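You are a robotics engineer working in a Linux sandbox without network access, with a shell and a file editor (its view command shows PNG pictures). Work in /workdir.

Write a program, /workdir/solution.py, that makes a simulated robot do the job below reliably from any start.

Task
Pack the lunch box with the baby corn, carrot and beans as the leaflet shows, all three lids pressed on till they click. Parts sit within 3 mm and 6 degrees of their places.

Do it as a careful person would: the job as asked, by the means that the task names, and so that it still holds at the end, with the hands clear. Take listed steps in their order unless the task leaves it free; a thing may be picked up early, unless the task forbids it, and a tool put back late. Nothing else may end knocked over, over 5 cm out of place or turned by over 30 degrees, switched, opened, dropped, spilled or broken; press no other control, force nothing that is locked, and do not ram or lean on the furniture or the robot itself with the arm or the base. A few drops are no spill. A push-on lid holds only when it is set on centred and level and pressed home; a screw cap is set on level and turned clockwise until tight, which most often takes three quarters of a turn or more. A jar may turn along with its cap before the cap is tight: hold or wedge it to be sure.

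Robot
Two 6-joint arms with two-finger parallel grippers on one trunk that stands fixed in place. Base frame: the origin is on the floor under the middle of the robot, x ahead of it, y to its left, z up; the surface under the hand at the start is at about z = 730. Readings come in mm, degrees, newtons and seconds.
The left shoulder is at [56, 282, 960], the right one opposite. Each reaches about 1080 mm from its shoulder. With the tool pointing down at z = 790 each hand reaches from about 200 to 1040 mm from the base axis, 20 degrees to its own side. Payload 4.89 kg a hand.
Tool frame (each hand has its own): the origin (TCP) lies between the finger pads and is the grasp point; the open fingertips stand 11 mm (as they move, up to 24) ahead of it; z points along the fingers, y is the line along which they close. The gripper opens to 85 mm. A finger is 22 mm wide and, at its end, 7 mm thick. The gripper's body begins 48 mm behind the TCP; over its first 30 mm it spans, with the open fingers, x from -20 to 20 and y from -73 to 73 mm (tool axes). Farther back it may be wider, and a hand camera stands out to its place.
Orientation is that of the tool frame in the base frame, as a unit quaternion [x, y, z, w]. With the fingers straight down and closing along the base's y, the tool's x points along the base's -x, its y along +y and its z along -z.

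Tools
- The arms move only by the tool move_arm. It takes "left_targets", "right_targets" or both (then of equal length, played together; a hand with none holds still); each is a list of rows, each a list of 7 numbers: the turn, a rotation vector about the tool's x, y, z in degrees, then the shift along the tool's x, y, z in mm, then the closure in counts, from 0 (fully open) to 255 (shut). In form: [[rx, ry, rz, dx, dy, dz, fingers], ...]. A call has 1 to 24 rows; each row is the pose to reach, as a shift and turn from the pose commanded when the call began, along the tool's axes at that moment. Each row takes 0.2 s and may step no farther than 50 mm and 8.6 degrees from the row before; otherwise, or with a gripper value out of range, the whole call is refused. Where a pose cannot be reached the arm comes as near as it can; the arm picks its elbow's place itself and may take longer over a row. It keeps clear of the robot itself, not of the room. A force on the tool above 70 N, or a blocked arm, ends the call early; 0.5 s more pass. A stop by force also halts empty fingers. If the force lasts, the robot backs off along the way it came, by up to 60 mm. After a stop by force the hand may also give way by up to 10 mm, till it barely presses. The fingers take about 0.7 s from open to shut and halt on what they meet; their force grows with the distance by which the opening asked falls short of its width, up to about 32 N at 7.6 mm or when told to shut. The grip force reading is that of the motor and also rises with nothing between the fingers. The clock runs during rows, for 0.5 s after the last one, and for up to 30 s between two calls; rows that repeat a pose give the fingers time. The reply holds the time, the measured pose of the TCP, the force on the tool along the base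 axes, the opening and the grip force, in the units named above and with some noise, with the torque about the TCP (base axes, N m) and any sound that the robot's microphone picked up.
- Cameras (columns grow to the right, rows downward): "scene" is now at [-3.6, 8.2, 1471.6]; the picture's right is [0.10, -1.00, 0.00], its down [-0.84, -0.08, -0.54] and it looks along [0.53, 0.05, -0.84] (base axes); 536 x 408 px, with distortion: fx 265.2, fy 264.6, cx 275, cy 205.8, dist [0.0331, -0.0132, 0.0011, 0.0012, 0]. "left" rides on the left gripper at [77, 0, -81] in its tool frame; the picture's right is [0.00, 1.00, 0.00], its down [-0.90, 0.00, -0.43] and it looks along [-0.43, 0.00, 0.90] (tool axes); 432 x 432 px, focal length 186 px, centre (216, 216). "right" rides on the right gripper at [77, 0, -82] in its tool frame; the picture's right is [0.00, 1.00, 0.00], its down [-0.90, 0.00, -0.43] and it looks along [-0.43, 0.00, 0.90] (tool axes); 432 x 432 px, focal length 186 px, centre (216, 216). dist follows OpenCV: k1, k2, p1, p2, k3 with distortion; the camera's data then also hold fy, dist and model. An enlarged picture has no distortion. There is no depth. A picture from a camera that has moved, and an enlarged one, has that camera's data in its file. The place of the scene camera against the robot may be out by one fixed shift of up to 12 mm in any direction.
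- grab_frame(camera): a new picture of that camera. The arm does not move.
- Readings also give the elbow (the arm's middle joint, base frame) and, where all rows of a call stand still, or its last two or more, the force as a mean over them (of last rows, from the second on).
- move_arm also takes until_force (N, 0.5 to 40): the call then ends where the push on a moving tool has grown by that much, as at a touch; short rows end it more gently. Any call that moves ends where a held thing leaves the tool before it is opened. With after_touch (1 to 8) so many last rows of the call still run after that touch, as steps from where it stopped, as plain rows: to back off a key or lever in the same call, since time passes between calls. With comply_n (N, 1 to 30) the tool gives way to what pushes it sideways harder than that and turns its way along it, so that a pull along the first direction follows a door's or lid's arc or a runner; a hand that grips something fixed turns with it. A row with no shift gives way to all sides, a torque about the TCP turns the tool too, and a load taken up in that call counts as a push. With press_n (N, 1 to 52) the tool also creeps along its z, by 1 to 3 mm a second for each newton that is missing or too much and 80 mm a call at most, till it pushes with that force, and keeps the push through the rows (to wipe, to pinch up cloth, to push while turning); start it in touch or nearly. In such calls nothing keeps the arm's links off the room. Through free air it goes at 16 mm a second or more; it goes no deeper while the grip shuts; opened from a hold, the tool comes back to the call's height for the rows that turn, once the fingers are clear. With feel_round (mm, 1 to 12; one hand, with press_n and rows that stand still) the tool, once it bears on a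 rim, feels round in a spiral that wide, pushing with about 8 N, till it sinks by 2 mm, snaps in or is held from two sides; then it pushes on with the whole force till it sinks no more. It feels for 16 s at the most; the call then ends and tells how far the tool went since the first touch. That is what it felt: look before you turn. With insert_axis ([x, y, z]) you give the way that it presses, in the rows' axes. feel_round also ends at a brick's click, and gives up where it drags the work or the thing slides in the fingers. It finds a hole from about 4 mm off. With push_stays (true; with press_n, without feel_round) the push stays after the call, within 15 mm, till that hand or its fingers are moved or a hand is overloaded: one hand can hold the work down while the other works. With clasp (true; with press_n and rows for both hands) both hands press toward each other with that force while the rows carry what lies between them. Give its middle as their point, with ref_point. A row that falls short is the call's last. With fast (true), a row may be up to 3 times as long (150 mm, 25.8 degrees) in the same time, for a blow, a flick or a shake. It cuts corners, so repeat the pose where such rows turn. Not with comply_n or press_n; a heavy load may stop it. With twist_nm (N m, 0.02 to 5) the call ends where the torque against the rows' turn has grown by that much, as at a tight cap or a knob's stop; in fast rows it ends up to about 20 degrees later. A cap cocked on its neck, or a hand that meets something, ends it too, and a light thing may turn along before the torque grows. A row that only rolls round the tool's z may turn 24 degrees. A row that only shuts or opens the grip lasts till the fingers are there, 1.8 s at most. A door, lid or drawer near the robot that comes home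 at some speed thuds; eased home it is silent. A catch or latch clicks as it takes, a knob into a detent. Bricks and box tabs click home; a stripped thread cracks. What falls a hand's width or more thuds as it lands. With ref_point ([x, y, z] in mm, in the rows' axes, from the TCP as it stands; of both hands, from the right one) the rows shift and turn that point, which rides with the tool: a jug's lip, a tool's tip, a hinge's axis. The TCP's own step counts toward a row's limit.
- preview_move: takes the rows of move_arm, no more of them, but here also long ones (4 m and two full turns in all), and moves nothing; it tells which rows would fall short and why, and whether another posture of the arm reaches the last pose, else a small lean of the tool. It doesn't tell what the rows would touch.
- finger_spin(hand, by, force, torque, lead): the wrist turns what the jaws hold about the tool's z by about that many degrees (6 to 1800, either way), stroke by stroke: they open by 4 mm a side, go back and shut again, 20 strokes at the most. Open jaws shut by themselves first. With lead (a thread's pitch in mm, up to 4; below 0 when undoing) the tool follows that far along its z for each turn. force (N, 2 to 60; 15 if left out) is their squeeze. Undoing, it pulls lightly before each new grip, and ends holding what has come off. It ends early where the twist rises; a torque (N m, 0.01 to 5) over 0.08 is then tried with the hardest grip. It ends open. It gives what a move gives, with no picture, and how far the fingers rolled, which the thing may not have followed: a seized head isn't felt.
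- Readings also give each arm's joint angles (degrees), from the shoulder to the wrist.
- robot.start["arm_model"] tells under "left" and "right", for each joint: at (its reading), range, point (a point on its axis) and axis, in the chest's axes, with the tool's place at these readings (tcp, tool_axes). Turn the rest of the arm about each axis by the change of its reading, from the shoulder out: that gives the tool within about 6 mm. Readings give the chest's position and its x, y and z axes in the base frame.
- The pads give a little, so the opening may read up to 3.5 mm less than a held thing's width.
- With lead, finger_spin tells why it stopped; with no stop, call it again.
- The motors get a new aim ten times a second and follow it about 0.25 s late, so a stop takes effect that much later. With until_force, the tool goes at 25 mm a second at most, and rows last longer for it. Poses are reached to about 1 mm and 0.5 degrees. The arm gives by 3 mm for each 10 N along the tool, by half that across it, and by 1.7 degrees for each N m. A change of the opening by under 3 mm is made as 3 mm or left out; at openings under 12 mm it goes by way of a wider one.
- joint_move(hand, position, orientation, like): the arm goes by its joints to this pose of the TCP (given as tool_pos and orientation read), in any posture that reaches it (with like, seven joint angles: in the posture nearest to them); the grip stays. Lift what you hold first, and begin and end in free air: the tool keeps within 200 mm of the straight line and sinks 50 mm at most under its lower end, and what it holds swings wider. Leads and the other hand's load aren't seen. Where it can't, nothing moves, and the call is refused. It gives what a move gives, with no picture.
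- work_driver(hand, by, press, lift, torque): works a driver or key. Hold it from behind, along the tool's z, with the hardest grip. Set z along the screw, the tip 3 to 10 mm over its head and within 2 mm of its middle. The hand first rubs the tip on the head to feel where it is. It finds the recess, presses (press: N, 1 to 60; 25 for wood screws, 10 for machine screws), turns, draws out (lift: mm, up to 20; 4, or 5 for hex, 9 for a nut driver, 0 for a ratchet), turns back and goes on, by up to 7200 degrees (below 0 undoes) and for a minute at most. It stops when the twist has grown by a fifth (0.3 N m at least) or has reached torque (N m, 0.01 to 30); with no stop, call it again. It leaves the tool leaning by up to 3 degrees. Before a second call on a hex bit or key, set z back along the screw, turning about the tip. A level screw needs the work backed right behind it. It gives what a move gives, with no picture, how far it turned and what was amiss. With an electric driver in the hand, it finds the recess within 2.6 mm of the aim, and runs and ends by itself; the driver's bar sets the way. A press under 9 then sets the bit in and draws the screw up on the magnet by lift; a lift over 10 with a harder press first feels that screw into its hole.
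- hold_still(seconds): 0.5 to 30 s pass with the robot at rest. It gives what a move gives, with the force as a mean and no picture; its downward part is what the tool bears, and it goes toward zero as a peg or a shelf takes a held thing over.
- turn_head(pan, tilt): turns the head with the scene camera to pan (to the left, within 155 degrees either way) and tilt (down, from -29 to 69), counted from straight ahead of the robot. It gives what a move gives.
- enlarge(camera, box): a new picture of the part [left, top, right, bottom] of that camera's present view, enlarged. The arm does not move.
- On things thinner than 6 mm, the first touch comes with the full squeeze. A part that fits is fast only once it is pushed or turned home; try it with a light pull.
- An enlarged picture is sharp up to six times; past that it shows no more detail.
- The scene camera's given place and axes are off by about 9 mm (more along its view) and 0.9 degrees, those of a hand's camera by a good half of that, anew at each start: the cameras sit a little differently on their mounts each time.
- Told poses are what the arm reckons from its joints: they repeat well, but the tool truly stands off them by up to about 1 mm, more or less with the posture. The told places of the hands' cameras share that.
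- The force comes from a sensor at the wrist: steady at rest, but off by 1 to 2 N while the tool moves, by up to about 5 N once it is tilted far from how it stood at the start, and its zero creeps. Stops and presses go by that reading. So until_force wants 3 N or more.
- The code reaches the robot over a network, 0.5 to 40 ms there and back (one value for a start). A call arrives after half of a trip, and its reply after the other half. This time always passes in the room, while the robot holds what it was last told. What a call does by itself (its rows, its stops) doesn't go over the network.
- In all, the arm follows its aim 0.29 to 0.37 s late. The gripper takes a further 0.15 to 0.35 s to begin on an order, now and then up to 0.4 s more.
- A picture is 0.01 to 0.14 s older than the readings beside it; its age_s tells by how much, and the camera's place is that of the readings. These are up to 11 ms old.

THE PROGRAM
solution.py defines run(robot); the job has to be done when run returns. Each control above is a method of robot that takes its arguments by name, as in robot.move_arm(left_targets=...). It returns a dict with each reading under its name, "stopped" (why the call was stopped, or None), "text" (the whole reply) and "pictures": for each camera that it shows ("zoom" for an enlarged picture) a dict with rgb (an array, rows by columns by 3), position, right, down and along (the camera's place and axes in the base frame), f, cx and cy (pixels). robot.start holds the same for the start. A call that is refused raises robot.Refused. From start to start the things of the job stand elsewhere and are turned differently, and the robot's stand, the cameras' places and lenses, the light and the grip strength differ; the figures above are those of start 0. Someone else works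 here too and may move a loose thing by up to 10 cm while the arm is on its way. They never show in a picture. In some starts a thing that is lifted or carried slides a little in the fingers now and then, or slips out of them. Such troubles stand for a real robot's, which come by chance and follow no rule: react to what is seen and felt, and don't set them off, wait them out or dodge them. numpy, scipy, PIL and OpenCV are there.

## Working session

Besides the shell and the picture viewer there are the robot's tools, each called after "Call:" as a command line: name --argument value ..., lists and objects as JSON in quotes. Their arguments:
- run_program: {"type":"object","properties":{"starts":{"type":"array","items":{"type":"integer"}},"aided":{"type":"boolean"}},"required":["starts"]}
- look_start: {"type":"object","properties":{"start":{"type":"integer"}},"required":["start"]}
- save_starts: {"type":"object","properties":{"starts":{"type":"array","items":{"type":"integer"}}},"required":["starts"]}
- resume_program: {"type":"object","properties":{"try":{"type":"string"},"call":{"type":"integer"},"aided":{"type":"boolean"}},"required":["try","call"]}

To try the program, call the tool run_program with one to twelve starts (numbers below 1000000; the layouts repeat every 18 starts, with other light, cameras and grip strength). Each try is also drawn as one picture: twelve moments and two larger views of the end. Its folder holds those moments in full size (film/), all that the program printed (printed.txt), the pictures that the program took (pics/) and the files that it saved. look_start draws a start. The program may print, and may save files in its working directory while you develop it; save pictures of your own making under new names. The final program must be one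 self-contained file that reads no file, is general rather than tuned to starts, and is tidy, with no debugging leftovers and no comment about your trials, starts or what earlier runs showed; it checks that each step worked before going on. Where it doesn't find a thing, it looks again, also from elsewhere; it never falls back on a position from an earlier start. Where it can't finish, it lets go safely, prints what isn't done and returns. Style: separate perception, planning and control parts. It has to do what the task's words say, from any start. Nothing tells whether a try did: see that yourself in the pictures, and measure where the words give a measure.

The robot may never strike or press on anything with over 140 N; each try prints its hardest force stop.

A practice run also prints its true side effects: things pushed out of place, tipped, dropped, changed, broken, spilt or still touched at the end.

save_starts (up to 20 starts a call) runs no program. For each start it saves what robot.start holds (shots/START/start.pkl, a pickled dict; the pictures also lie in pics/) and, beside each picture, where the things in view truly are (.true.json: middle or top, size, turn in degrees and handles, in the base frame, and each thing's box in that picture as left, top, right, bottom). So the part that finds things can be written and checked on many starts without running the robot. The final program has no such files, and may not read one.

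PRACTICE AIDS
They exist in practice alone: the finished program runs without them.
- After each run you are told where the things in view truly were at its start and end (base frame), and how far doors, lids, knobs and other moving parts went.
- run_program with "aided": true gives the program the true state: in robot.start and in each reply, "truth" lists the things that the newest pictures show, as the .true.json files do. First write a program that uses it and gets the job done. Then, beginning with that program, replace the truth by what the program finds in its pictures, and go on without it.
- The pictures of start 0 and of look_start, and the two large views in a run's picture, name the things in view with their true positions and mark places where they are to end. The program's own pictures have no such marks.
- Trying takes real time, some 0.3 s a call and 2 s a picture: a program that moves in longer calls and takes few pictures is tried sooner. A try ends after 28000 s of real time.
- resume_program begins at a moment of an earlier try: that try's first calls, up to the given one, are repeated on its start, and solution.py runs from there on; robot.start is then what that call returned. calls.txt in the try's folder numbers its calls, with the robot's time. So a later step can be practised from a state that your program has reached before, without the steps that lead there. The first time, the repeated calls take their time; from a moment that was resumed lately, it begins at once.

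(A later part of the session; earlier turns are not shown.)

```bash
cd /workdir && cat src/10_perception*
```

```text
# -------------------------------------------------------------------------------- perception

# For each tint: how much of it a colour holds, a damping for dark colours, and the share of
# the brightness from which a colour counts as that tint.
TINTS = {
    "teal": (lambda r, g, b: np.minimum(g, b) - r, 40, 0.11),
    "deep teal": (lambda r, g, b: np.maximum(np.minimum(g, b) - r, 0.1 * g), 5, 0.3),
    "pale teal": (lambda r, g, b: g - r, 10, 0.08),
    "green": (lambda r, g, b: np.minimum(2.2 * g - 2 * r, g - b), 15, 0.28),
    "yellow": (lambda r, g, b: g - b - np.maximum(r - g, 2 * (g - r) - 0.1 * g), 40, 0.11),
    "orange": (lambda r, g, b: np.minimum(g - b, r - g), 100, 0.15),
    "red": (lambda r, g, b: r - 2 * g + b, 30, 0.30),
    "white": (lambda r, g, b: np.minimum(r, b) - 0.7 * np.maximum(r, g), 100, 0.08),
    "wood": (lambda r, g, b: r - g, 10, 0.13),
}
BOARD_COLOUR = np.array([1.0, 0.774, 0.644])    # under white light
RIM_WIDTH = 3.0
SURE_FIT, GOOD_FIT, FAIR_FIT = 0.72, 0.55, 0.42    # shares of an outline that a picture bears out


def tint_score(colours, tint, burnt_out=0.0):
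    """About +1 for colours of this tint, 0 at its border and -1 or less for others.

    The tints of food fade where a picture is overexposed; they score at least `burnt_out` there.
    """
    amount, damping, border = TINTS[tint]
    red, green, blue = np.moveaxis(colours, -1, 0)
    score = amount(red, green, blue) / (colours.max(-1) + damping) / border - 1
    if tint in ("yellow", "orange", "green"):
        faded = (green > 250) & (blue < 240) if tint == "green" else (red > 248) & (green > 205)
        score = np.where(faded, np.maximum(score, burnt_out), score)
    return score


def camera_pose(picture):
    left, _, right = np.linalg.svd(np.transpose([picture[k] for k in ("right", "down", "along")]))
    pose = frame(*picture["position"])
    pose[:3, :3] = left @ right
    return pose


class View:
    """A picture with the place of its camera: a mount on a carrier, which is the hand."""

    def __init__(self, picture, carrier, mount, gains=1.0):
        self.image = np.minimum(picture["rgb"] * gains / np.min(gains), 255).astype(np.float32)
        self.focal = picture["f"]
        self.centre = np.array([picture["cx"], picture["cy"]]) - 0.5
        self.carrier = carrier
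        self.camera = carrier @ mount
        self.hidden = np.zeros(self.image.shape[:2], np.uint8)

    def project(self, points):
        """The pixels of these points, and the size of a pixel there in mm."""
        local = (np.asarray(points) - self.camera[:3, 3]) @ self.camera[:3, :3]
        grain = np.maximum(local[..., 2], 1.0) / self.focal
        return local[..., :2] / grain[..., None] + self.centre, grain

    def window(self, points):
        """The square part of the picture that holds these points; None if that is all of it."""
        size = len(self.image)
        pixels = np.clip(self.project(points)[0], 0, size)
        side = int(max(np.ptp(pixels, axis=0).max(), size / 6))
        left, top = np.clip((pixels.min(0) + pixels.max(0) - side) / 2, 0, size - side).astype(int).tolist()
        return [left, top, left + side, top + side] if side < 0.92 * size else None

    def hide(self, points):
        """Marks what lies within the outline of these points as not to be looked at."""
        pixels = np.clip(self.project(points)[0], -2e4, 2e4).astype(np.int32)
        cv2.fillConvexPoly(self.hidden, cv2.convexHull(pixels), 1)

    def sample(self, pixels):
        """The colours at a grid of pixels, and which of them can be seen."""
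        u, v = np.moveaxis(pixels.astype(np.float32), -1, 0)
        colours = cv2.remap(self.image, u, v, cv2.INTER_LINEAR, borderMode=cv2.BORDER_REPLICATE)
        return colours, cv2.remap(self.hidden, u, v, cv2.INTER_NEAREST, borderValue=1) == 0

    def plan_view(self, pose, half, cell):
        """The square round a pose's origin as seen down its z: columns along x, rows along y."""
        steps = np.arange(-round(half / cell), round(half / cell) + 1) * cell
        x, y = np.meshgrid(steps, steps)
        return self.sample(self.project(apply(pose, np.dstack([x, y, 0 * x])))[0])


def block_matches(layer, length, width):
    """How well, and at which yaw, a block of this size in cells stands out at each cell."""
    size, middle = layer.shape[::-1], ((len(layer) - 1) / 2,) * 2
    length, width = int(length) | 1, int(width) | 1
    best, best_yaw = np.full(layer.shape, -1.0, np.float32), np.zeros(layer.shape)
    for yaw in np.arange(0, 180, np.clip(50 * width / length, 2, 5)):
        spin = cv2.getRotationMatrix2D(middle, yaw, 1)
        spun = cv2.warpAffine(layer, spin, size)
        half = cv2.blur(spun, (length // 2 | 1, width))
        side, end = cv2.blur(spun, (length, 3)), cv2.blur(spun, (3, width))
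        inside = np.minimum(np.roll(half, length // 4, 1), np.roll(half, -(length // 4), 1))
        around = [np.roll(side, sign * (width // 2 + 5), 0) for sign in (1, -1)]
        around += [np.roll(end, sign * (length // 2 + 5), 1) for sign in (1, -1)]
        match = inside - (np.max(around, 0) + np.mean(around, 0)) / 2
        match = cv2.warpAffine(match, spin, size, flags=cv2.INTER_LINEAR | cv2.WARP_INVERSE_MAP)
        best_yaw[match > best] = yaw
        best = np.maximum(best, match)
    return best, best_yaw


def ring_matches(colours, seen, radius):
    """How well a thin, bright, closed ring of about this radius in cells lies round each cell."""
    light = np.log(colours.min(-1) + 20)
    ridges = cv2.morphologyEx(light, cv2.MORPH_TOPHAT, np.ones((5, 5)))
    ridges = np.clip(ridges / 0.15 - 0.2, 0, 1) * seen
    y, x = np.mgrid[-20:21, -20:21]
    band = np.clip(1 - (np.hypot(x, y) / radius - 0.93) ** 2 / 0.13, 0, 1)
    sector = np.floor(np.arctan2(y, x) / np.pi * 6) % 12
    arcs = [cv2.filter2D(ridges, -1, band * (sector == k) / radius) for k in range(12)]
    return cv2.blur(np.minimum(np.sort(arcs, 0)[:4], 1).mean(0), (3, 3)), np.zeros(light.shape)


def detect(view, kind, around, half, count):
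    """Rough level poses, at the height of `around`, of up to `count` things like this kind."""
    middle, cell = frame(*around[:3, 3]), 1.5
    colours, seen = view.plan_view(raised(middle, kind.shape[:, 2].mean()), half * 1.2 + 60, cell)
    length, width = np.ptp(kind.shape, axis=0)[:2] / cell
    if kind.tint == "rim":
        match, yaws = ring_matches(colours, seen, length / 2)
    else:
        layer = np.clip(0.5 + 1.5 * tint_score(colours, kind.tint), 0, 1) * seen
        match, yaws = block_matches(layer.astype(np.float32), length, max(width, 3))
    y, x = (np.indices(match.shape) - len(match) // 2) * cell
    match[np.maximum(abs(x), abs(y)) > half] = 0
    poses = []
    while len(poses) < count and match.max() > 0.12:
        peak = np.unravel_index(match.argmax(), match.shape)
        local = frame(x[peak], y[peak], 0, yaws[peak])
        poses.append(middle @ local)
        offsets = abs(apply(inverse(local), np.dstack([x, y, 0 * x])))
        match[(offsets[..., 0] < length * cell * 0.8) & (offsets[..., 1] < width * cell * 0.6 + 4)] = 0
    return poses


def detect_broad(views, kind, around, half):
    """The poses of broad patches with the tint and outline of this kind, the likeliest first."""
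    middle, cell = frame(*around[:3, 3]), 3.0
    plans = [view.plan_view(middle, half + kind.size[1] * 0.7, cell) for view in views]
    mask = sum(np.clip(tint_score(colours, kind.tint), -0.3, 0.3) * seen for colours, seen in plans) > 0
    mask = ndimage.binary_opening(ndimage.binary_fill_holes(ndimage.binary_closing(mask)), iterations=4)
    patches = cv2.findContours(mask.astype(np.uint8), cv2.RETR_EXTERNAL, cv2.CHAIN_APPROX_SIMPLE)[0]
    fits = []
    for centre, (across, along), yaw in map(cv2.minAreaRect, patches):
        if min(across, along) * cell > 0.8 * kind.size[0]:
            x, y = (np.array(centre) - len(mask) // 2) * cell
            rough = middle @ frame(x, y, 0, wrapped(yaw + 90 * (across > along), 180))
            fits.append(fit(kind, rough, views, (30, 30, *kind.spread), (24.0, 16.0, 8.0, 4.0, 2.0)))
    return [pose for pose, quality in sorted(fits, key=lambda f: -f[1]) if quality > 0.4]


def outline(view, kind, pose):
    """Points of a thing, in its own frame, along its outline, and the outward ways in the picture."""
    pixels = view.project(apply(pose, kind.shape))[0]
    corners = cv2.convexHull(pixels.astype(np.float32), returnPoints=False)[:, 0]
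    points, normals = [], []
    for a, b in zip(corners, np.roll(corners, -1)):
        du, dv = pixels[b] - pixels[a]
        length = np.hypot(du, dv) + 1e-9
        count = int(np.clip(0.45 * length ** 0.75, 1, 120))
        shares = (np.arange(count)[:, None] + 0.5) / count
        points.append(kind.shape[a] + shares * (kind.shape[b] - kind.shape[a]))
        normals.append(np.tile([dv / length, -du / length], (count, 1)))
    return np.vstack(points), np.vstack(normals)


class Trace:
    """The edges that a view shows within `reach` mm of a thing's supposed outline."""

    def __init__(self, view, kind, pose, reach):
        points, normals = outline(view, kind, pose)
        pixels, grain = view.project(apply(pose, points))
        margin = RIM_WIDTH / 2 if kind.tint == "rim" else 0.0
        stride = np.maximum((reach + margin) / grain / 14, 0.4)[:, None] * normals
        steps = np.arange(-20, 21)
        lines = pixels[:, None] + stride[:, None] * steps[:, None]
        samples = [view.sample(lines + (shift * normals[:, ::-1] * [1, -1])[:, None])
                   for shift in (-1, 0, 1)]
        colours = np.mean([sample[0] for sample in samples], 0)
        seen = samples[1][1][:, 12:29].all(1)
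        step_mm = np.linalg.norm(stride, axis=1) * grain
        if kind.tint == "rim":
            strength = sharp = self.rim_strength(colours, margin / step_mm)
        else:
            score = tint_score(colours, kind.tint, burnt_out=0.45)
            strength, sharp = self.fall(np.clip(score, -1.5, 0.8)), self.fall(score)
        within = abs(steps) * step_mm[:, None] <= np.maximum(reach, 2 * grain)[:, None]
        peak = (strength * within * (1 - (steps / 24) ** 2)).argmax(1)
        rows = np.arange(len(peak))
        weights = (np.maximum(sharp, 0) * (abs(steps - steps[peak, None]) <= 4)) ** 3 + 1e-12
        offsets = np.clip(weights @ steps / weights.sum(1), steps[peak] - 4, steps[peak] + 4)
        found = seen & (strength[rows, peak] > 0.035)
        self.view, self.visible = view, int(seen.sum())
        self.points, self.normals = points[found], normals[found]
        self.pixels = (pixels + stride * offsets[:, None])[found]
        blurred = kind.dim_foot & (points[:, 2] < kind.shape[:, 2].max() - 0.5)
        self.doubt = (np.hypot(0.5, 0.25 / grain) * np.where(blurred, 4, 1))[found]

    @staticmethod
    def fall(values):
        return -ndimage.gaussian_filter1d(values, 1.5, axis=1, order=1, mode="nearest")

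    def rim_strength(self, colours, half_width):
        """High where the light rises half a rim before and falls half a rim after."""
        fall = self.fall(np.log(colours.min(-1) + 20))
        rows, columns = np.indices(fall.shape)
        after, before = (np.maximum(sign * ndimage.map_coordinates(
            fall, [rows, columns + sign * half_width[:, None]], order=1), 0) for sign in (1, -1))
        return 4 * np.sqrt((after + 0.001) * (before + 0.001))

    def misses(self, pose):
        """How far each edge lies off the outline at this pose, in units of its uncertainty."""
        pixels = self.view.project(apply(pose, self.points))[0]
        return ((pixels - self.pixels) * self.normals).sum(1) / self.doubt


def adjust(misses, start, spread):
    """The values, expected within `spread` of zero, that make the misses least."""
    spread = np.asarray(spread, float)
    free = spread > 0

    def filled(values):
        full = np.zeros(len(spread))
        full[free] = values
        return full

    def costs(values):
        miss = misses(filled(values))
        return np.r_[np.sign(miss) * np.sqrt(np.log1p(miss ** 2 / 3) / 2), values / spread[free]]

    return filled(least_squares(costs, start[free], x_scale=spread[free], max_nfev=25).x)


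def agreement(traces, pose):
    """The share of the visible outline that fits this pose, in the view that fits worst."""
    shares = [[(abs(trace.misses(pose)) < 2.5).sum() / max(trace.visible, 15) for trace in group]
              for _, group in groupby(traces, key=lambda trace: trace.view)]
    return min(0.7 * max(share) + 0.3 * min(share) for share in shares)


def fit(kind, guess, views, spread=None, reaches=(7.0, 4.0, 2.0, 1.2)):
    """The pose near a guess at which a thing's outline fits the views, and how well it does."""
    spread = (20, 20, *kind.spread) if spread is None else spread
    change = np.zeros(6)
    for reach in reaches:
        traces = [Trace(view, part, guess @ frame(*change), reach)
                  for view in views for part in (kind, kind.fringe) if part]
        change = adjust(lambda values: np.concatenate(
            [trace.misses(guess @ frame(*values)) for trace in traces]) / reach, change, spread)
    pose = guess @ frame(*change)
    return pose, agreement(traces, pose)


def ways_to_lie(kind):
    """Changes to a rough level pose from which to begin fitting."""
    if kind is POT:
        return [frame()] + [frame(z=-4, yaw=yaw, pitch=22) for yaw in (0, 90, 180, 270)]
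    shifts = (0, 9, -9) if kind.size[0] > 150 else (0,)
    return [frame(shift, yaw=yaw) for shift in shifts for yaw in np.arange(0, kind.period, 180)]


def recognise(kind, rough, views, spread=None):
    """The best fit over the ways in which a thing may lie."""
    return max((fit(kind, rough @ way, views, spread) for way in ways_to_lie(kind)), key=lambda f: f[1])


def identify(kind, rough, views, spread=None):
    """Recognises a thing in sharp views; the fit is worthless if another food fits better."""
    pose, quality = recognise(kind, rough, views, spread)
    for rival in FOODS if kind.food else ():
        lying = raised(levelled(pose), (rival.size[2] - kind.size[2]) / 2)
        if rival is not kind and recognise(rival, lying, views, spread)[1] > quality:
            return pose, 0.0
    return pose, quality


def find_row(views, kind, middle):
    """The poses of the pieces that lie flat, side by side, round a pose; the plainest first."""
    askew = np.degrees(kind.girth / kind.size[0])
    fits = [fit(kind, middle @ frame(0, y, 0, yaw), views[-1:], (10, 10, 0, 15, 0, 0), (6.0, 3.0, 1.2))
            for y in np.linspace(-1.5, 1.5, 9) * kind.girth for yaw in (0, askew, -askew)]
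    poses = []
    for pose, quality in sorted(fits, key=lambda f: -f[1]):
        beside = [abs((inverse(other) @ pose)[1, 3]) / kind.girth for other in (middle, *poses)]
        if quality > 0.35 and beside[0] < 1.65 and min(beside[1:], default=1) > 0.75:
            poses.append(pose)
    return [pose for pose in poses if fit(kind, pose, views, (5, 5, 8, 2, 0, 0))[0][2, 3] < pose[2, 3] + 5]


def calibrate(views, mount, box):
    """The camera's true mount and the box's pose from several views, and how well they fit."""
    def box_at(values):
        for view in views:
            view.camera = view.carrier @ mount @ frame(*values[6:])
        return box @ frame(*values[:6])

    def misses(values):
        pose = box_at(values)
        return np.concatenate([trace.misses(pose) for trace in traces]) / reach

    change = np.zeros(12)
    for reach in (14.0, 8.0, 4.0, 2.0, 1.2):
        traces = [Trace(view, BOX, box_at(change), reach) for view in views]
        change = adjust(misses, change, (30, 30, 0.1, 10, 0, 0, 6, 6, 15, 0.7, 0.7, 0.7))
    return mount @ frame(*change[6:]), box_at(change), agreement(traces, box_at(change))


def face_box(views, box):
    """The box's pose, turned so that the wall before the pot's pocket lies on its -y side."""
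    def ridge(view, pose):
        x, y = np.meshgrid(np.arange(-40.0, 40.0), PARTITION_Y + np.array([-3, 0, 3]))
        colours, seen = view.sample(view.project(apply(pose, np.dstack([x, y, 0 * x + 12])))[0])
        before, top, behind = np.log(colours.sum(-1) + 30)
        return np.clip(np.minimum(top - before, top - behind), 0, 0.2) @ seen.all(0)

    return max(box, box @ HALF_TURN, key=lambda pose: sum(ridge(view, pose) for view in views))


def rough_balance(picture):
    """Gains that make the brighter half of a picture nearly grey."""
    colours = picture["rgb"].reshape(-1, 3) + 1.0
    colours = colours[colours.min(1) >= np.median(colours.min(1))]
    gains = 1 / np.median(colours / colours[:, :1], 0)
    return gains / gains.mean()


def white_balance(views, box):
    """Gains that give the board round the box the colour that it has under white light."""
    around = apply(box, [slab(BOX.size[0] + gap, BOX.size[1] + gap, -22, -22, 60)
                         for gap in range(70, 110, 4)])
    samples = [view.sample(view.project(around)[0]) for view in views]
    colours = np.vstack([colours[seen] for colours, seen in samples]) + 1
    gains = BOARD_COLOUR / np.median(colours / colours[:, :1], 0)
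    return gains / gains.mean()


def finger_shapes(width):
    """Points round each finger and its links, in the hand's frame."""
    inner, tip = width / 2 - 1, fingertip(width) + 1.5
    section = [(12.5, inner, -tip), (12.5, inner + 10, -tip), (14, inner + 18, 12 - tip),
               (12.5, inner, 38 - tip), (21, inner + 36, 48 - tip), (21, inner + 36, 75)]
    finger = np.array([(sign * x, y, z) for x, y, z in section for sign in (1, -1)])
    return [finger, finger * [1, -1, 1], slab(44, 90, 44, 75)]


def fingertip(width):
    """How far the fingertips stand ahead of the grasp point at this opening."""
    return float(np.interp(width, [0, 20, 41, 60, 85], [24.3, 24, 22, 18.5, 11]))
```

```bash
cd /workdir && cat src/20_planning* src/30_control*
```

```text
# ---------------------------------------------------------------------------------- planning

PUSH_GAP = 10.0         # a finger gets down between two pieces that lie this far apart
MOST_SLANT = 34.0       # a piece that is set down on one end slants by this much at most
BEARING = 2.0           # and that end is aimed so far under the floor, so that it surely rests on it


@dataclass(eq=False)
class Thing:
    kind: Kind
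    pose: np.ndarray
    quality: float = 1.0    # how well it fitted when it was sighted
    tries: int = 0


@dataclass(eq=False)
class Grasp:
    hand: np.ndarray
    girth: float
    opening: float
    cost: float


@dataclass(eq=False)
class Stroke:
    """A sideways move of the hand that shifts a piece, from beside it or bearing on its top."""
    start: np.ndarray
    end: np.ndarray
    opening: float
    bears: bool = False

    def room(self, obstacles):
        """How far the fingers keep from these obstacles on their way."""
        fingers = finger_undersides(self.opening, self.opening) + (0, 0, 1.2 * self.bears)
        first, last = apply(self.start, fingers), apply(self.end, fingers)
        shares = np.linspace(0, 1, 3 + int(apart(self.start, self.end) / 3))[:, None, None]
        room = obstacles.clearance(first)
        return room if room < 0.5 else obstacles.clearance((first + (last - first) * shares).reshape(-1, 3))


class Layout:
    """What is known of the things on the table."""

    def __init__(self):
        self.box = self.board = None
        self.loose, self.holders = [], []
        self.packed = {}        # for each filled place, its part's pose in the box's frame

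    @property
    def shell(self):
        return SHUT_BOX if LID_PLACE in self.packed else BOX

    def target(self, place):
        return self.box @ self.packed.get(place.base, frame()) @ place.pose

    def part_at(self, place):
        return Thing(place.kind, self.box @ self.packed[place])

    def pack(self, place, pose):
        self.packed[place] = inverse(self.box) @ pose

    def unpack(self, place):
        self.loose.append(self.part_at(place))
        del self.packed[place]

    def supposing(self, kind, poses):
        """A copy in which the packed parts of this kind are those with these places and poses."""
        other = copy(self)
        other.packed = {place: pose for place, pose in self.packed.items() if place.kind is not kind}
        for place, pose in poses:
            other.pack(place, pose)
        return other

    def error(self, place):
        """The pose of a packed part in the frame of its place."""
        return inverse(self.target(place)) @ self.part_at(place).pose

    def things(self, but=None):
        return ([thing for thing in self.loose if thing is not but]
                + [self.part_at(place) for place in self.packed if place is not but])

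    def lying(self, kind):
        return [thing for thing in self.loose if thing.kind is kind]

    def filled(self, kind):
        return [place for place in LEAFLET if place.kind is kind and place in self.packed]

    def middle(self, kind):
        return np.mean([self.target(place) for place in LEAFLET if place.kind is kind], axis=0)

    def wanted(self, kind):
        return sum(place.kind is kind and place not in self.packed for place in LEAFLET)

    def in_its_row(self, thing):
        x, y, z, yaw, _, _ = coords(inverse(self.middle(thing.kind)) @ thing.pose)
        return (abs(x) < 10 and abs(y) < 1.6 * thing.kind.girth and abs(z) < 3
                and abs(wrapped(yaw, thing.kind.period)) < 20)

    def beyond_board(self, point):
        """How far a point lies outside the board's outline; negative within it."""
        return float((abs(apply(inverse(self.board), point)) - np.divide(BOARD.size, 2))[:2].max())

    def obstacles(self, but=None):
        things = [Thing(BOARD, self.board), Thing(BOX, self.box), *self.things(but)]
        return Obstacles([(thing.pose, thing.kind.blocks) for thing in things] + self.holders)


class Obstacles:
    """Blocks that reach down to the table."""

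    def __init__(self, groups):
        blocks = [(pose, block) for pose, group in groups for block in group]
        self.into = np.array([inverse(pose @ frame(*block[:3])) for pose, block in blocks])
        self.half = np.array([(block[3] / 2, block[4] / 2, 0) for _, block in blocks])

    def clearance(self, points):
        local = self.into[:, :3, :3] @ points.T + self.into[:, :3, 3:]
        local[:, :2] = abs(local[:, :2])
        return min((local - self.half[..., None]).max(1).min(), points[:, 2].min() - TABLE_Z)


def surroundings(kind, pose, margin=15.0):
    length, width, height = kind.size
    return apply(pose, slab(length + 2 * margin, width + 2 * margin, -height / 2, height / 2))


def rested(kind, pose):
    """A measured pose, made exact if the thing lies flat on the table, the board or its holder."""
    heights = surroundings(kind, pose, 0)[:4, 2]
    for surface in (TABLE_Z, BOARD_Z, BOARD_Z + kind.perch):
        if abs(heights.mean() - surface) < 2.7 and np.ptp(heights) < 6:
            return at_height(levelled(pose), surface + kind.size[2] / 2)
    return pose


def finger_undersides(opening, girth):
    """Points on the faces of the fingers that look down, in the hand's frame."""
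    profile = [(0, 0), (3.2, 0), (6.5, 0), (8.5, 7.5), (11, 9.5), (14, 12)]
    profile += [(out, 24.5 + 0.75 * out) for out in range(17, 33, 3)]
    return np.array([(x, side * (opening / 2 + out), up - fingertip(girth))
                     for x in np.linspace(-11, 11, 9) for out, up in profile for side in (1, -1)])


def holds_on(thing):
    """The frames at which the fingers could close on a thing, each with its girth and a cost."""
    kind, pose = thing.kind, thing.pose
    if kind.round:
        uphill = np.degrees(np.arctan2(pose[2, 1], pose[2, 0]))
        yaws = (uphill, uphill + 180) if tilt(pose) > 8 else range(0, 360, 20)
        return [(pose @ frame(yaw=yaw), kind.girth, 0.0) for yaw in yaws]
    holds = []
    for way, x in product((1, -1), range(-30, 31, 6)):
        thinner = kind.taper * max(x, 0)
        holds.append((pose @ frame(x, yaw=90 - 90 * way), kind.girth - thinner,
                      abs(way * x - kind.lever) / 8 + thinner))
    if kind.size[0] < FULL_OPENING:
        holds += [(pose @ frame(0, shift, 0, yaw), kind.size[0], 6 + abs(shift) / 8)
                  for yaw in (90, -90) for shift in range(-6, 7, 3)]
    return holds


def plan_grasps(thing, layout):
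    """The grasps of a thing that leave the fingers clear of all else, the best first."""
    obstacles, grasps = layout.obstacles(but=thing), []
    for centre, girth, cost in holds_on(thing):
        x, y, z, yaw, pitch, _ = coords(centre)
        for lean, lift, margin in product({pitch, 0.0}, (0, 1.8), (6, 3.5, 2)):
            hand = frame(x, y, z, yaw, lean) @ frame(z=thing.kind.bite + lift + fingertip(girth))
            opening = min(girth + 2 * margin, FULL_OPENING)
            room = min(obstacles.clearance(apply(hand, finger_undersides(width, girth)))
                       for width in (opening, girth))
            camera_out = max(layout.beyond_board(apply(hand, CAMERA_SPOT)), 0)
            if room > 0.8:
                grasps.append(Grasp(hand, girth, opening, cost + abs(pitch - lean) / 8 + lift
                                    + 4 / margin - 3 * min(room, 2.4) + camera_out / 100))
    return sorted(grasps, key=lambda grasp: grasp.cost)


def hold_of(thing, hand):
    """The pose of a thing in the hand that has closed on it, which centres and squares it."""
    x, _, z, yaw, _, _ = coords(inverse(hand) @ thing.pose)
    up = (inverse(hand) @ thing.pose)[:3, 2]
    square = 0 if thing.kind.round else 90 * round(yaw / 90)
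    return frame(x, 0, z, pitch=np.degrees(np.arctan2(up[0], up[2]))) @ frame(yaw=square)


def well_held(held):
    """Whether a thing sits in the hand so that it can go into its place like this."""
    x, _, z, yaw, _, _ = coords(held.pose)
    depth = z + held.kind.bite + fingertip(held.kind.girth)
    return (abs(x + held.kind.lever) < held.kind.size[0] / 6 and abs(depth) < 7
            and tilt(held.pose) < 7 and abs(wrapped(yaw, 180)) < 45)


def ways_up(kind, target, hand):
    """Poses of a hand that lifts a piece off its target; at first only the end that it holds."""
    foot = frame(*target[:3, 3], coords(hand)[3]) @ frame(-kind.size[0] / 2, 0, -kind.size[2] / 2)
    slanted = [hand]
    if kind.lever:
        turns = [foot @ frame(pitch=-slant) @ inverse(foot) for slant in np.arange(0, MOST_SLANT, 0.5)]
        slanted = [raised(turn @ hand, foot[2, 3] - BEARING - apply(turn @ target, kind.shape)[:, 2].min())
                   for turn in turns]
    return slanted + [raised(slanted[-1], up) for up in np.arange(0.5, 40, 0.5)]


def plan_release(hand, girth, place, layout):
    """Where to let a piece go that the fingers cannot take right down to its place in a row.

    Food can be pushed outward afterwards, so it is let go nearer to the row's middle if the
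    fingers get lower there.
    """
    kind, obstacles, target = place.kind, layout.obstacles(), layout.target(place)
    fingers = np.vstack([finger_undersides(width, girth) for width in (girth, girth + LET_GO)])
    flanks = slab(0.8 * kind.size[0], kind.girth, 0, 0)
    to_middle = (inverse(target) @ layout.middle(kind))[1, 3]
    leeway = min(abs(to_middle), 2 * abs(to_middle) - girth - PUSH_GAP if layout.filled(kind) else np.inf)
    options = []
    for shift in np.arange(-2.5, max(leeway, 2.5) + 0.1, 0.5) if kind.food else (0,):
        aside = frame(*target[:3, 1] * np.copysign(1, to_middle) * shift)
        room = obstacles.clearance(apply(aside @ target, flanks))
        clear = (pose for pose in ways_up(kind, aside @ target, aside @ hand)
                 if room > -1.5 and obstacles.clearance(apply(pose, fingers)) >= 1.3)
        options += [(pose[2, 3] + abs(shift) / 2 - 4 * min(room, 1.5), pose) for pose in islice(clear, 1)]
    if not options:
        raise Setback(f"the place of the {kind.name} is blocked")
    return min(options, key=lambda option: option[0])[1]


def sideways_errors(kind, error):
    """How far the two ends of a piece lie to the side of its place."""
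    return apply(error, [(side * kind.size[0] / 3, 0, 0) for side in (1, -1)])[:, 1]


def misfit(error):
    """A part's error as a share of what the task allows."""
    x, y, _, yaw, _, _ = coords(error)
    return max(np.hypot(x, y) / 3, abs(yaw) / 6)


def plan_push(place, layout):
    """The stroke with which one finger's pad slides a piece to its place, if there is room."""
    kind, obstacles = place.kind, layout.obstacles(but=place)
    front, back = sideways_errors(kind, layout.error(place))
    way = -np.copysign(1, front + back)
    along = kind.size[0] / 3 * way * (back - front) / max(abs(front) + abs(back), 0.1)
    heading = frame(along, yaw=90 - 90 * way)
    first, last = layout.part_at(place).pose @ heading, layout.target(place) @ heading
    best, best_score = None, -np.inf
    for tip, gap, roll, opening in product(np.linspace(-1.5, kind.size[2] / 2 - 1.6, 5), (2, 1.2, 0.6),
                                           (0, 7, 14, 21), range(25, 86, 5)):
        if gap - tip / 8 - roll / 30 > best_score:
            pad = frame(0, -kind.width_at(tip) / 2, tip, roll=roll) @ frame(0, opening / 2, fingertip(opening))
            stroke = Stroke(first @ frame(0, -gap) @ pad, last @ pad, opening)
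            room = min(stroke.room(obstacles), gap)
            if room > 0.5 and room - tip / 8 - roll / 30 > best_score:
                best, best_score = stroke, room - tip / 8 - roll / 30
    return best


def plan_roll(place, layout):
    """The stroke with which one fingertip, bearing on a piece, rolls it over by one face."""
    kind, obstacles = place.kind, layout.obstacles(but=place)
    top = layout.part_at(place).pose @ frame(z=kind.size[2] / 2, yaw=180 * (layout.error(place)[1, 3] > 0))
    for behind, roll, opening in product((4, 3, 2, 1, 0), (3, 8, 14), range(25, 86, 5)):
        tip = frame(0, -behind, roll=-roll) @ frame(0, -opening / 2, fingertip(opening))
        stroke = Stroke(top @ tip, top @ frame(0, 2 * kind.face) @ tip, opening, bears=True)
        if stroke.room(obstacles) > 0.8:
            return stroke
    return None


def lasting_error(place, layout):
    """How far to the side of its place a piece stays, even if it is pushed."""
    aside = abs(layout.error(place)[1, 3])
    return min(aside, 1.0) if aside < 1 or plan_push(place, layout) else aside


def allot(kind, poses, layout):
    """The layout with these pieces at the places that suit them; the middle is left for the last."""
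    def cost(option):
        last = row_places[-1] in option.packed
        return sum(lasting_error(place, option) + abs(option.error(place)[1, 3]) / 30
                   for place in option.filled(kind)) + 2 * last

    across = layout.middle(kind)[:3, 1]
    row_places = [place for place in LEAFLET if place.kind is kind]
    places = sorted(row_places, key=lambda place: layout.target(place)[:3, 3] @ across)
    poses = sorted(poses, key=lambda pose: pose[:3, 3] @ across)
    return min((layout.supposing(kind, zip(chosen, poses)) for chosen in combinations(places, len(poses))),
               key=cost)


def worth_rolling(place, layout):
    """Whether a piece ends nearer to its place for being rolled over by one face."""
    kind, aside = place.kind, layout.error(place)[1, 3]
    roll = frame(0, -np.copysign(kind.face, aside))
    after = layout.supposing(kind, [(other, layout.part_at(other).pose @ (roll if other is place else frame()))
                                    for other in layout.filled(kind)])
    return kind.rolls and abs(aside) > 2.2 and lasting_error(place, after) < abs(aside) - 1


def plan_nudge(kind, layout, fussy):
    """The next stroke that tidies a row, if one is called for and can be made."""
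    for place in sorted(layout.filled(kind), key=lambda place: -misfit(layout.error(place))):
        _, aside, _, yaw, _, _ = abs(coords(layout.error(place)))
        most_aside, most_yaw = (0.9, 2.6) if fussy else (1.7, 4.2)
        stroke = (aside > most_aside or yaw > most_yaw) and plan_push(place, layout)
        stroke = stroke or (worth_rolling(place, layout) and plan_roll(place, layout))
        if stroke:
            return stroke
    return None


def free_spots(thing, layout):
    """Poses on the board where a thing can be laid down and taken afresh, the nearest first.

    One that was not seen well in the hand may stick out either way, and gets more room if there is any.
    """
    obstacles = layout.obstacles(but=thing)
    length, width, height = thing.kind.size
    yaws = coords(thing.pose)[3] + np.array([0, 45, -45, 90])
    spots = [frame(*apply(layout.board, (u, v, 0))[:2], BOARD_Z + height / 2, yaw)
             for u, v, yaw in product(range(-120, 121, 20), range(-340, 341, 20), yaws)]
    for room in (2 * length, length) if thing.quality < FAIR_FIT else (length,):
        footprint = np.array(list(product(np.arange(-room / 2 - 20, room / 2 + 25, 5),
                                          np.arange(-width / 2 - 28, width / 2 + 33, 5), [2 - height / 2])))
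        for spot in sorted(spots, key=lambda spot: apart(spot, thing.pose)):
            on_board = max(map(layout.beyond_board, apply(spot, slab(room, width, 0, 0)))) < -15
            if on_board and obstacles.clearance(apply(spot, footprint)) > 1:
                yield spot


# ----------------------------------------------------------------------------------- control

CRUISE_Z = 845.0        # at this height a hand and its load pass over everything on the board
WRIST_RANGE = 163.0
PRESS_LIMIT = 52.0


class Arm:
    """One arm with its gripper and camera. Keeps track of the pose last commanded."""

    def __init__(self, robot, side):
        self.robot, self.side = robot, side
        self.reply = robot.start
        self.aim = self.pose
        self.counts = self.to_counts(self.width)
        self.held = None        # a Thing, with its pose in the hand's frame
        self.held_width = 0.0
        self.clicks = 0
        model = robot.start["arm_model"][side]
        self.shoulder = np.array(model["point"][0][:2])
        self.sign = np.sign(self.shoulder[1])
        self.arm_offset = np.subtract(model["point"][1], model["point"][0]) @ model["axis"][1]
        self.picture = robot.start["pictures"][side]
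        self.told_mount = inverse(self.pose) @ camera_pose(self.picture)
        self.mount = self.told_mount
        self.gains = rough_balance(self.picture)

    def reading(self, name):
        return self.reply[f"{self.side}_{name}"]

    @property
    def pose(self):
        tool = frame(*self.reading("tool_pos"))
        tool[:3, :3] = Rotation.from_quat(self.reading("orientation")).as_matrix()
        return tool @ UPRIGHT

    @property
    def width(self):
        return self.reading("gripper_width")

    @property
    def push(self):
        return self.reading("ft_force")[2]

    @staticmethod
    def to_counts(width):
        return int(np.clip(round(255 * (1 - width / FULL_OPENING)), 0, 255))

    def view(self, points=None):
        """A new picture from the hand's camera, enlarged to show these points."""
        window = None if points is None else View(self.picture, self.pose, self.mount).window(points)
        if window is None:
            picture = self.robot.grab_frame(camera=self.side)["pictures"][self.side]
        else:
            picture = self.robot.enlarge(camera=self.side, box=window)["pictures"]["zoom"]
        hand = camera_pose(picture) @ inverse(self.told_mount)
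        hand[:3, 3] = self.pose[:3, 3]
        view = View(picture, hand, self.mount, self.gains)
        for shape in finger_shapes(self.width):
            view.hide(apply(hand, shape))
        return view

    def heading(self, pose):
        """The hand's yaw at this place when the wrist is in the middle of its range."""
        dx, dy = pose[:2, 3] - self.shoulder
        return np.degrees(np.arctan2(dy, dx) - np.arcsin(np.clip(self.arm_offset / np.hypot(dx, dy), -1, 1)))

    def wrist_turn(self, pose):
        return wrapped(coords(pose)[3] - self.heading(pose))

    def strain(self, pose):
        """A cost for how near a pose brings the wrist to the end of its range."""
        share = abs(self.wrist_turn(pose)) / WRIST_RANGE
        return 0.5 * share ** 2 if share < 1 else np.inf

    def handiest(self, pose):
        """This pose or its half turn, whichever the wrist comes to more easily."""
        return min(pose, pose @ HALF_TURN, key=lambda hand: self.strain(hand)
                   + abs(self.wrist_turn(hand) - self.wrist_turn(self.aim)) / 180)

    def targets(self, poses):
        rows, last = [], np.zeros(3)
        for pose in poses:
            step = UPRIGHT @ inverse(self.aim) @ pose @ UPRIGHT
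            turn = Rotation.from_matrix(step[:3, :3]).as_rotvec(degrees=True)
            if np.linalg.norm(turn - last) > 180:
                turn *= 1 - 360 / np.linalg.norm(turn)
            rows.append([*turn.tolist(), *step[:3, 3].tolist(), self.counts])
            last = turn
        return {f"{self.side}_targets": rows}

    def path(self, poses, step=48.0, turn=8.4):
        """Row poses through these poses, slower at each corner and within the wrist's range."""
        corners = [coords(pose) for pose in (self.aim, *poses)]
        for corner, pose in zip(corners, (self.aim, *poses)):
            corner[3] = self.heading(pose) + self.wrist_turn(pose)
        rows = []
        for a, b in zip(corners, corners[1:]):
            length = max(np.linalg.norm((b - a)[:3]) / step, np.abs(b - a)[3:].sum() / turn)
            weights = [1.0] if length < 0.4 else [0.35] + [1.0] * int(np.ceil(length - 0.7)) + [0.35]
            if length > 1e-3:
                rows += [frame(*(a + (b - a) * share)) for share in np.cumsum(weights) / sum(weights)]
        return rows or [poses[-1]]

    def can_reach(self, *poses):
        preview = self.robot.preview_move(**self.targets(self.path(poses, step=400, turn=60)))
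        return "every row is in reach" in preview["text"]

    def play(self, poses, **options):
        """Goes through the poses, a row each. Tells whether a touch that was asked for came."""
        for first in range(0, len(poses), 24):
            batch = poses[first:first + 24]
            self.reply = self.robot.move_arm(**self.targets(batch), **options)
            start, self.aim = self.aim, batch[-1]
            self.clicks += bool(re.search("heard:.*(snap|click)", self.reply["text"]))
            stop = self.reply["stopped"]
            if stop and "row's line" in stop:
                way = (self.aim - start)[:3, 3]
                short = (self.aim - self.pose)[:3, 3] @ way / max(way @ way, 1e-9)
                self.aim = frame(*-short * way) @ self.aim
                return True
            if stop or "out of reach" in self.reply["text"]:
                self.aim = self.pose
                if stop and "as was asked" in stop:
                    return True
                raise Setback(stop or f"the {self.side} hand cannot reach there")
        return False

    def move(self, *poses, width=None, step=48.0):
        """Moves through free air, and draws the tracked aim toward where the hand has come."""
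        if width is not None:
            self.counts = self.to_counts(width)
        self.play(self.path(poses, step) + [poses[-1]])
        self.aim = self.aim @ frame(*coords(inverse(self.aim) @ self.pose) / 2)

    def travel(self, goal, width=None):
        """Goes up, across and down; the fingers change their opening only once they are up."""
        start, end = (at_height(pose, max(pose[2, 3], CRUISE_Z)) for pose in (self.aim, goal))
        if width is not None and self.aim[2, 3] < CRUISE_Z - 3:
            self.move(start)
        self.move(start, end, goal, width=width)

    def grip(self, width):
        self.counts = self.to_counts(width)
        self.play([self.aim])

    def take(self, thing):
        self.held, self.held_width = thing, self.width

    def let_go(self, by=LET_GO):
        self.held = None
        self.grip(self.width + by)

    def probe(self, depth, step=1.5, force=3.5):
        """Goes straight down till it touches; tells how much of the depth was left."""
        floor = self.aim[2, 3] - depth
        depths = np.linspace(0, depth, int(max(np.ceil(depth / step), 1)) + 1)[1:]
        self.play([raised(self.aim, -down) for down in depths], until_force=force)
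        return self.pose[2, 3] - floor

    def settle(self, goal):
        """Comes back to a pose from a little aside till the hand stops very near to it."""
        close_enough, aside = np.array([0.2, 0.2, 9, 0.13, 0.3, 0.3]), np.array([9, 9, 0, 4, 2, 2])
        for patience in np.linspace(1, 1.8, 12):
            miss = coords(inverse(goal) @ self.pose)
            off = abs(miss) > close_enough * patience
            if not off.any():
                return
            aim = self.aim @ frame(*(-0.7 * miss * off))
            self.play([raised(aim @ frame(*(aside * off * patience)), 8), aim, aim])

    def rub(self, radius):
        """Circles, wider and wider, while it bears lightly on what it touches."""
        centre = raised(self.aim, -1.0)
        radii, angles = np.linspace(0.5, radius, 21), np.arange(21) * np.radians(50)
        self.play([centre, *(centre @ frame(r * np.cos(a), r * np.sin(a)) for r, a in zip(radii, angles)), centre])

    def sweep(self, stroke):
        """Makes a stroke, unless the fingers do not get down to where it begins."""
        turn = inverse(stroke.start) @ self.handiest(stroke.start)
        self.travel(raised(stroke.start @ turn, 45), width=stroke.opening)
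        turn = frame(0, (self.width - stroke.opening) / (-2 if stroke.bears else 2)) @ turn
        start, end = stroke.start @ turn, stroke.end @ turn
        self.settle(raised(start, 45))
        if self.probe(41, step=3) > 2:
            return
        self.probe(4 + 3 * stroke.bears, step=1, force=3)
        short = self.pose[2, 3] - start[2, 3]
        self.play([raised(self.aim, -0.9 if stroke.bears else 0.9 * (short > 0.8))])
        goal = at_height(end @ inverse(self.pose) @ self.aim, self.aim[2, 3])
        self.play(self.path([goal], step=1.5, turn=2), until_force=8)
        for _ in range(2):
            if apart(self.pose, end) > 0.45:
                self.play([frame(*np.clip((end - self.pose)[:2, 3], -1, 1)) @ self.aim])
        if not stroke.bears:
            self.play([frame(*-0.8 * stroke.end[:2, 1]) @ self.aim])

    def press(self):
        """Pushes down harder and harder till there is a click, and eases off again."""
        start, clicks, rest = self.aim, self.clicks, self.push
        for depth in np.arange(2.5, 30, 2.5):
            self.play([raised(start, -depth)])
            if self.clicks > clicks or self.push - rest > PRESS_LIMIT:
                break
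        with suppress(Setback):     # the robot may take the lid that stays behind for a lost load
            self.move(raised(start, 5), step=8)


class Arms:
    """The two arms, of which one works while the other stands aside."""

    def __init__(self, robot):
        self.left, self.right = Arm(robot, "left"), Arm(robot, "right")
        self.active = self.left

    @property
    def idle(self):
        return self.right if self.active is self.left else self.left

    def use(self, arm, far=False):
        if arm is not self.active:
            self.park(far)
            self.active = arm
        return arm

    def park(self, far=False):
        """Takes the working hand aside; far aside if the other one has to reach across."""
        x, y, z = (640, 600, 1150) if far else (480, 440, 1030)
        self.active.travel(frame(x, y * self.active.sign, z))
```

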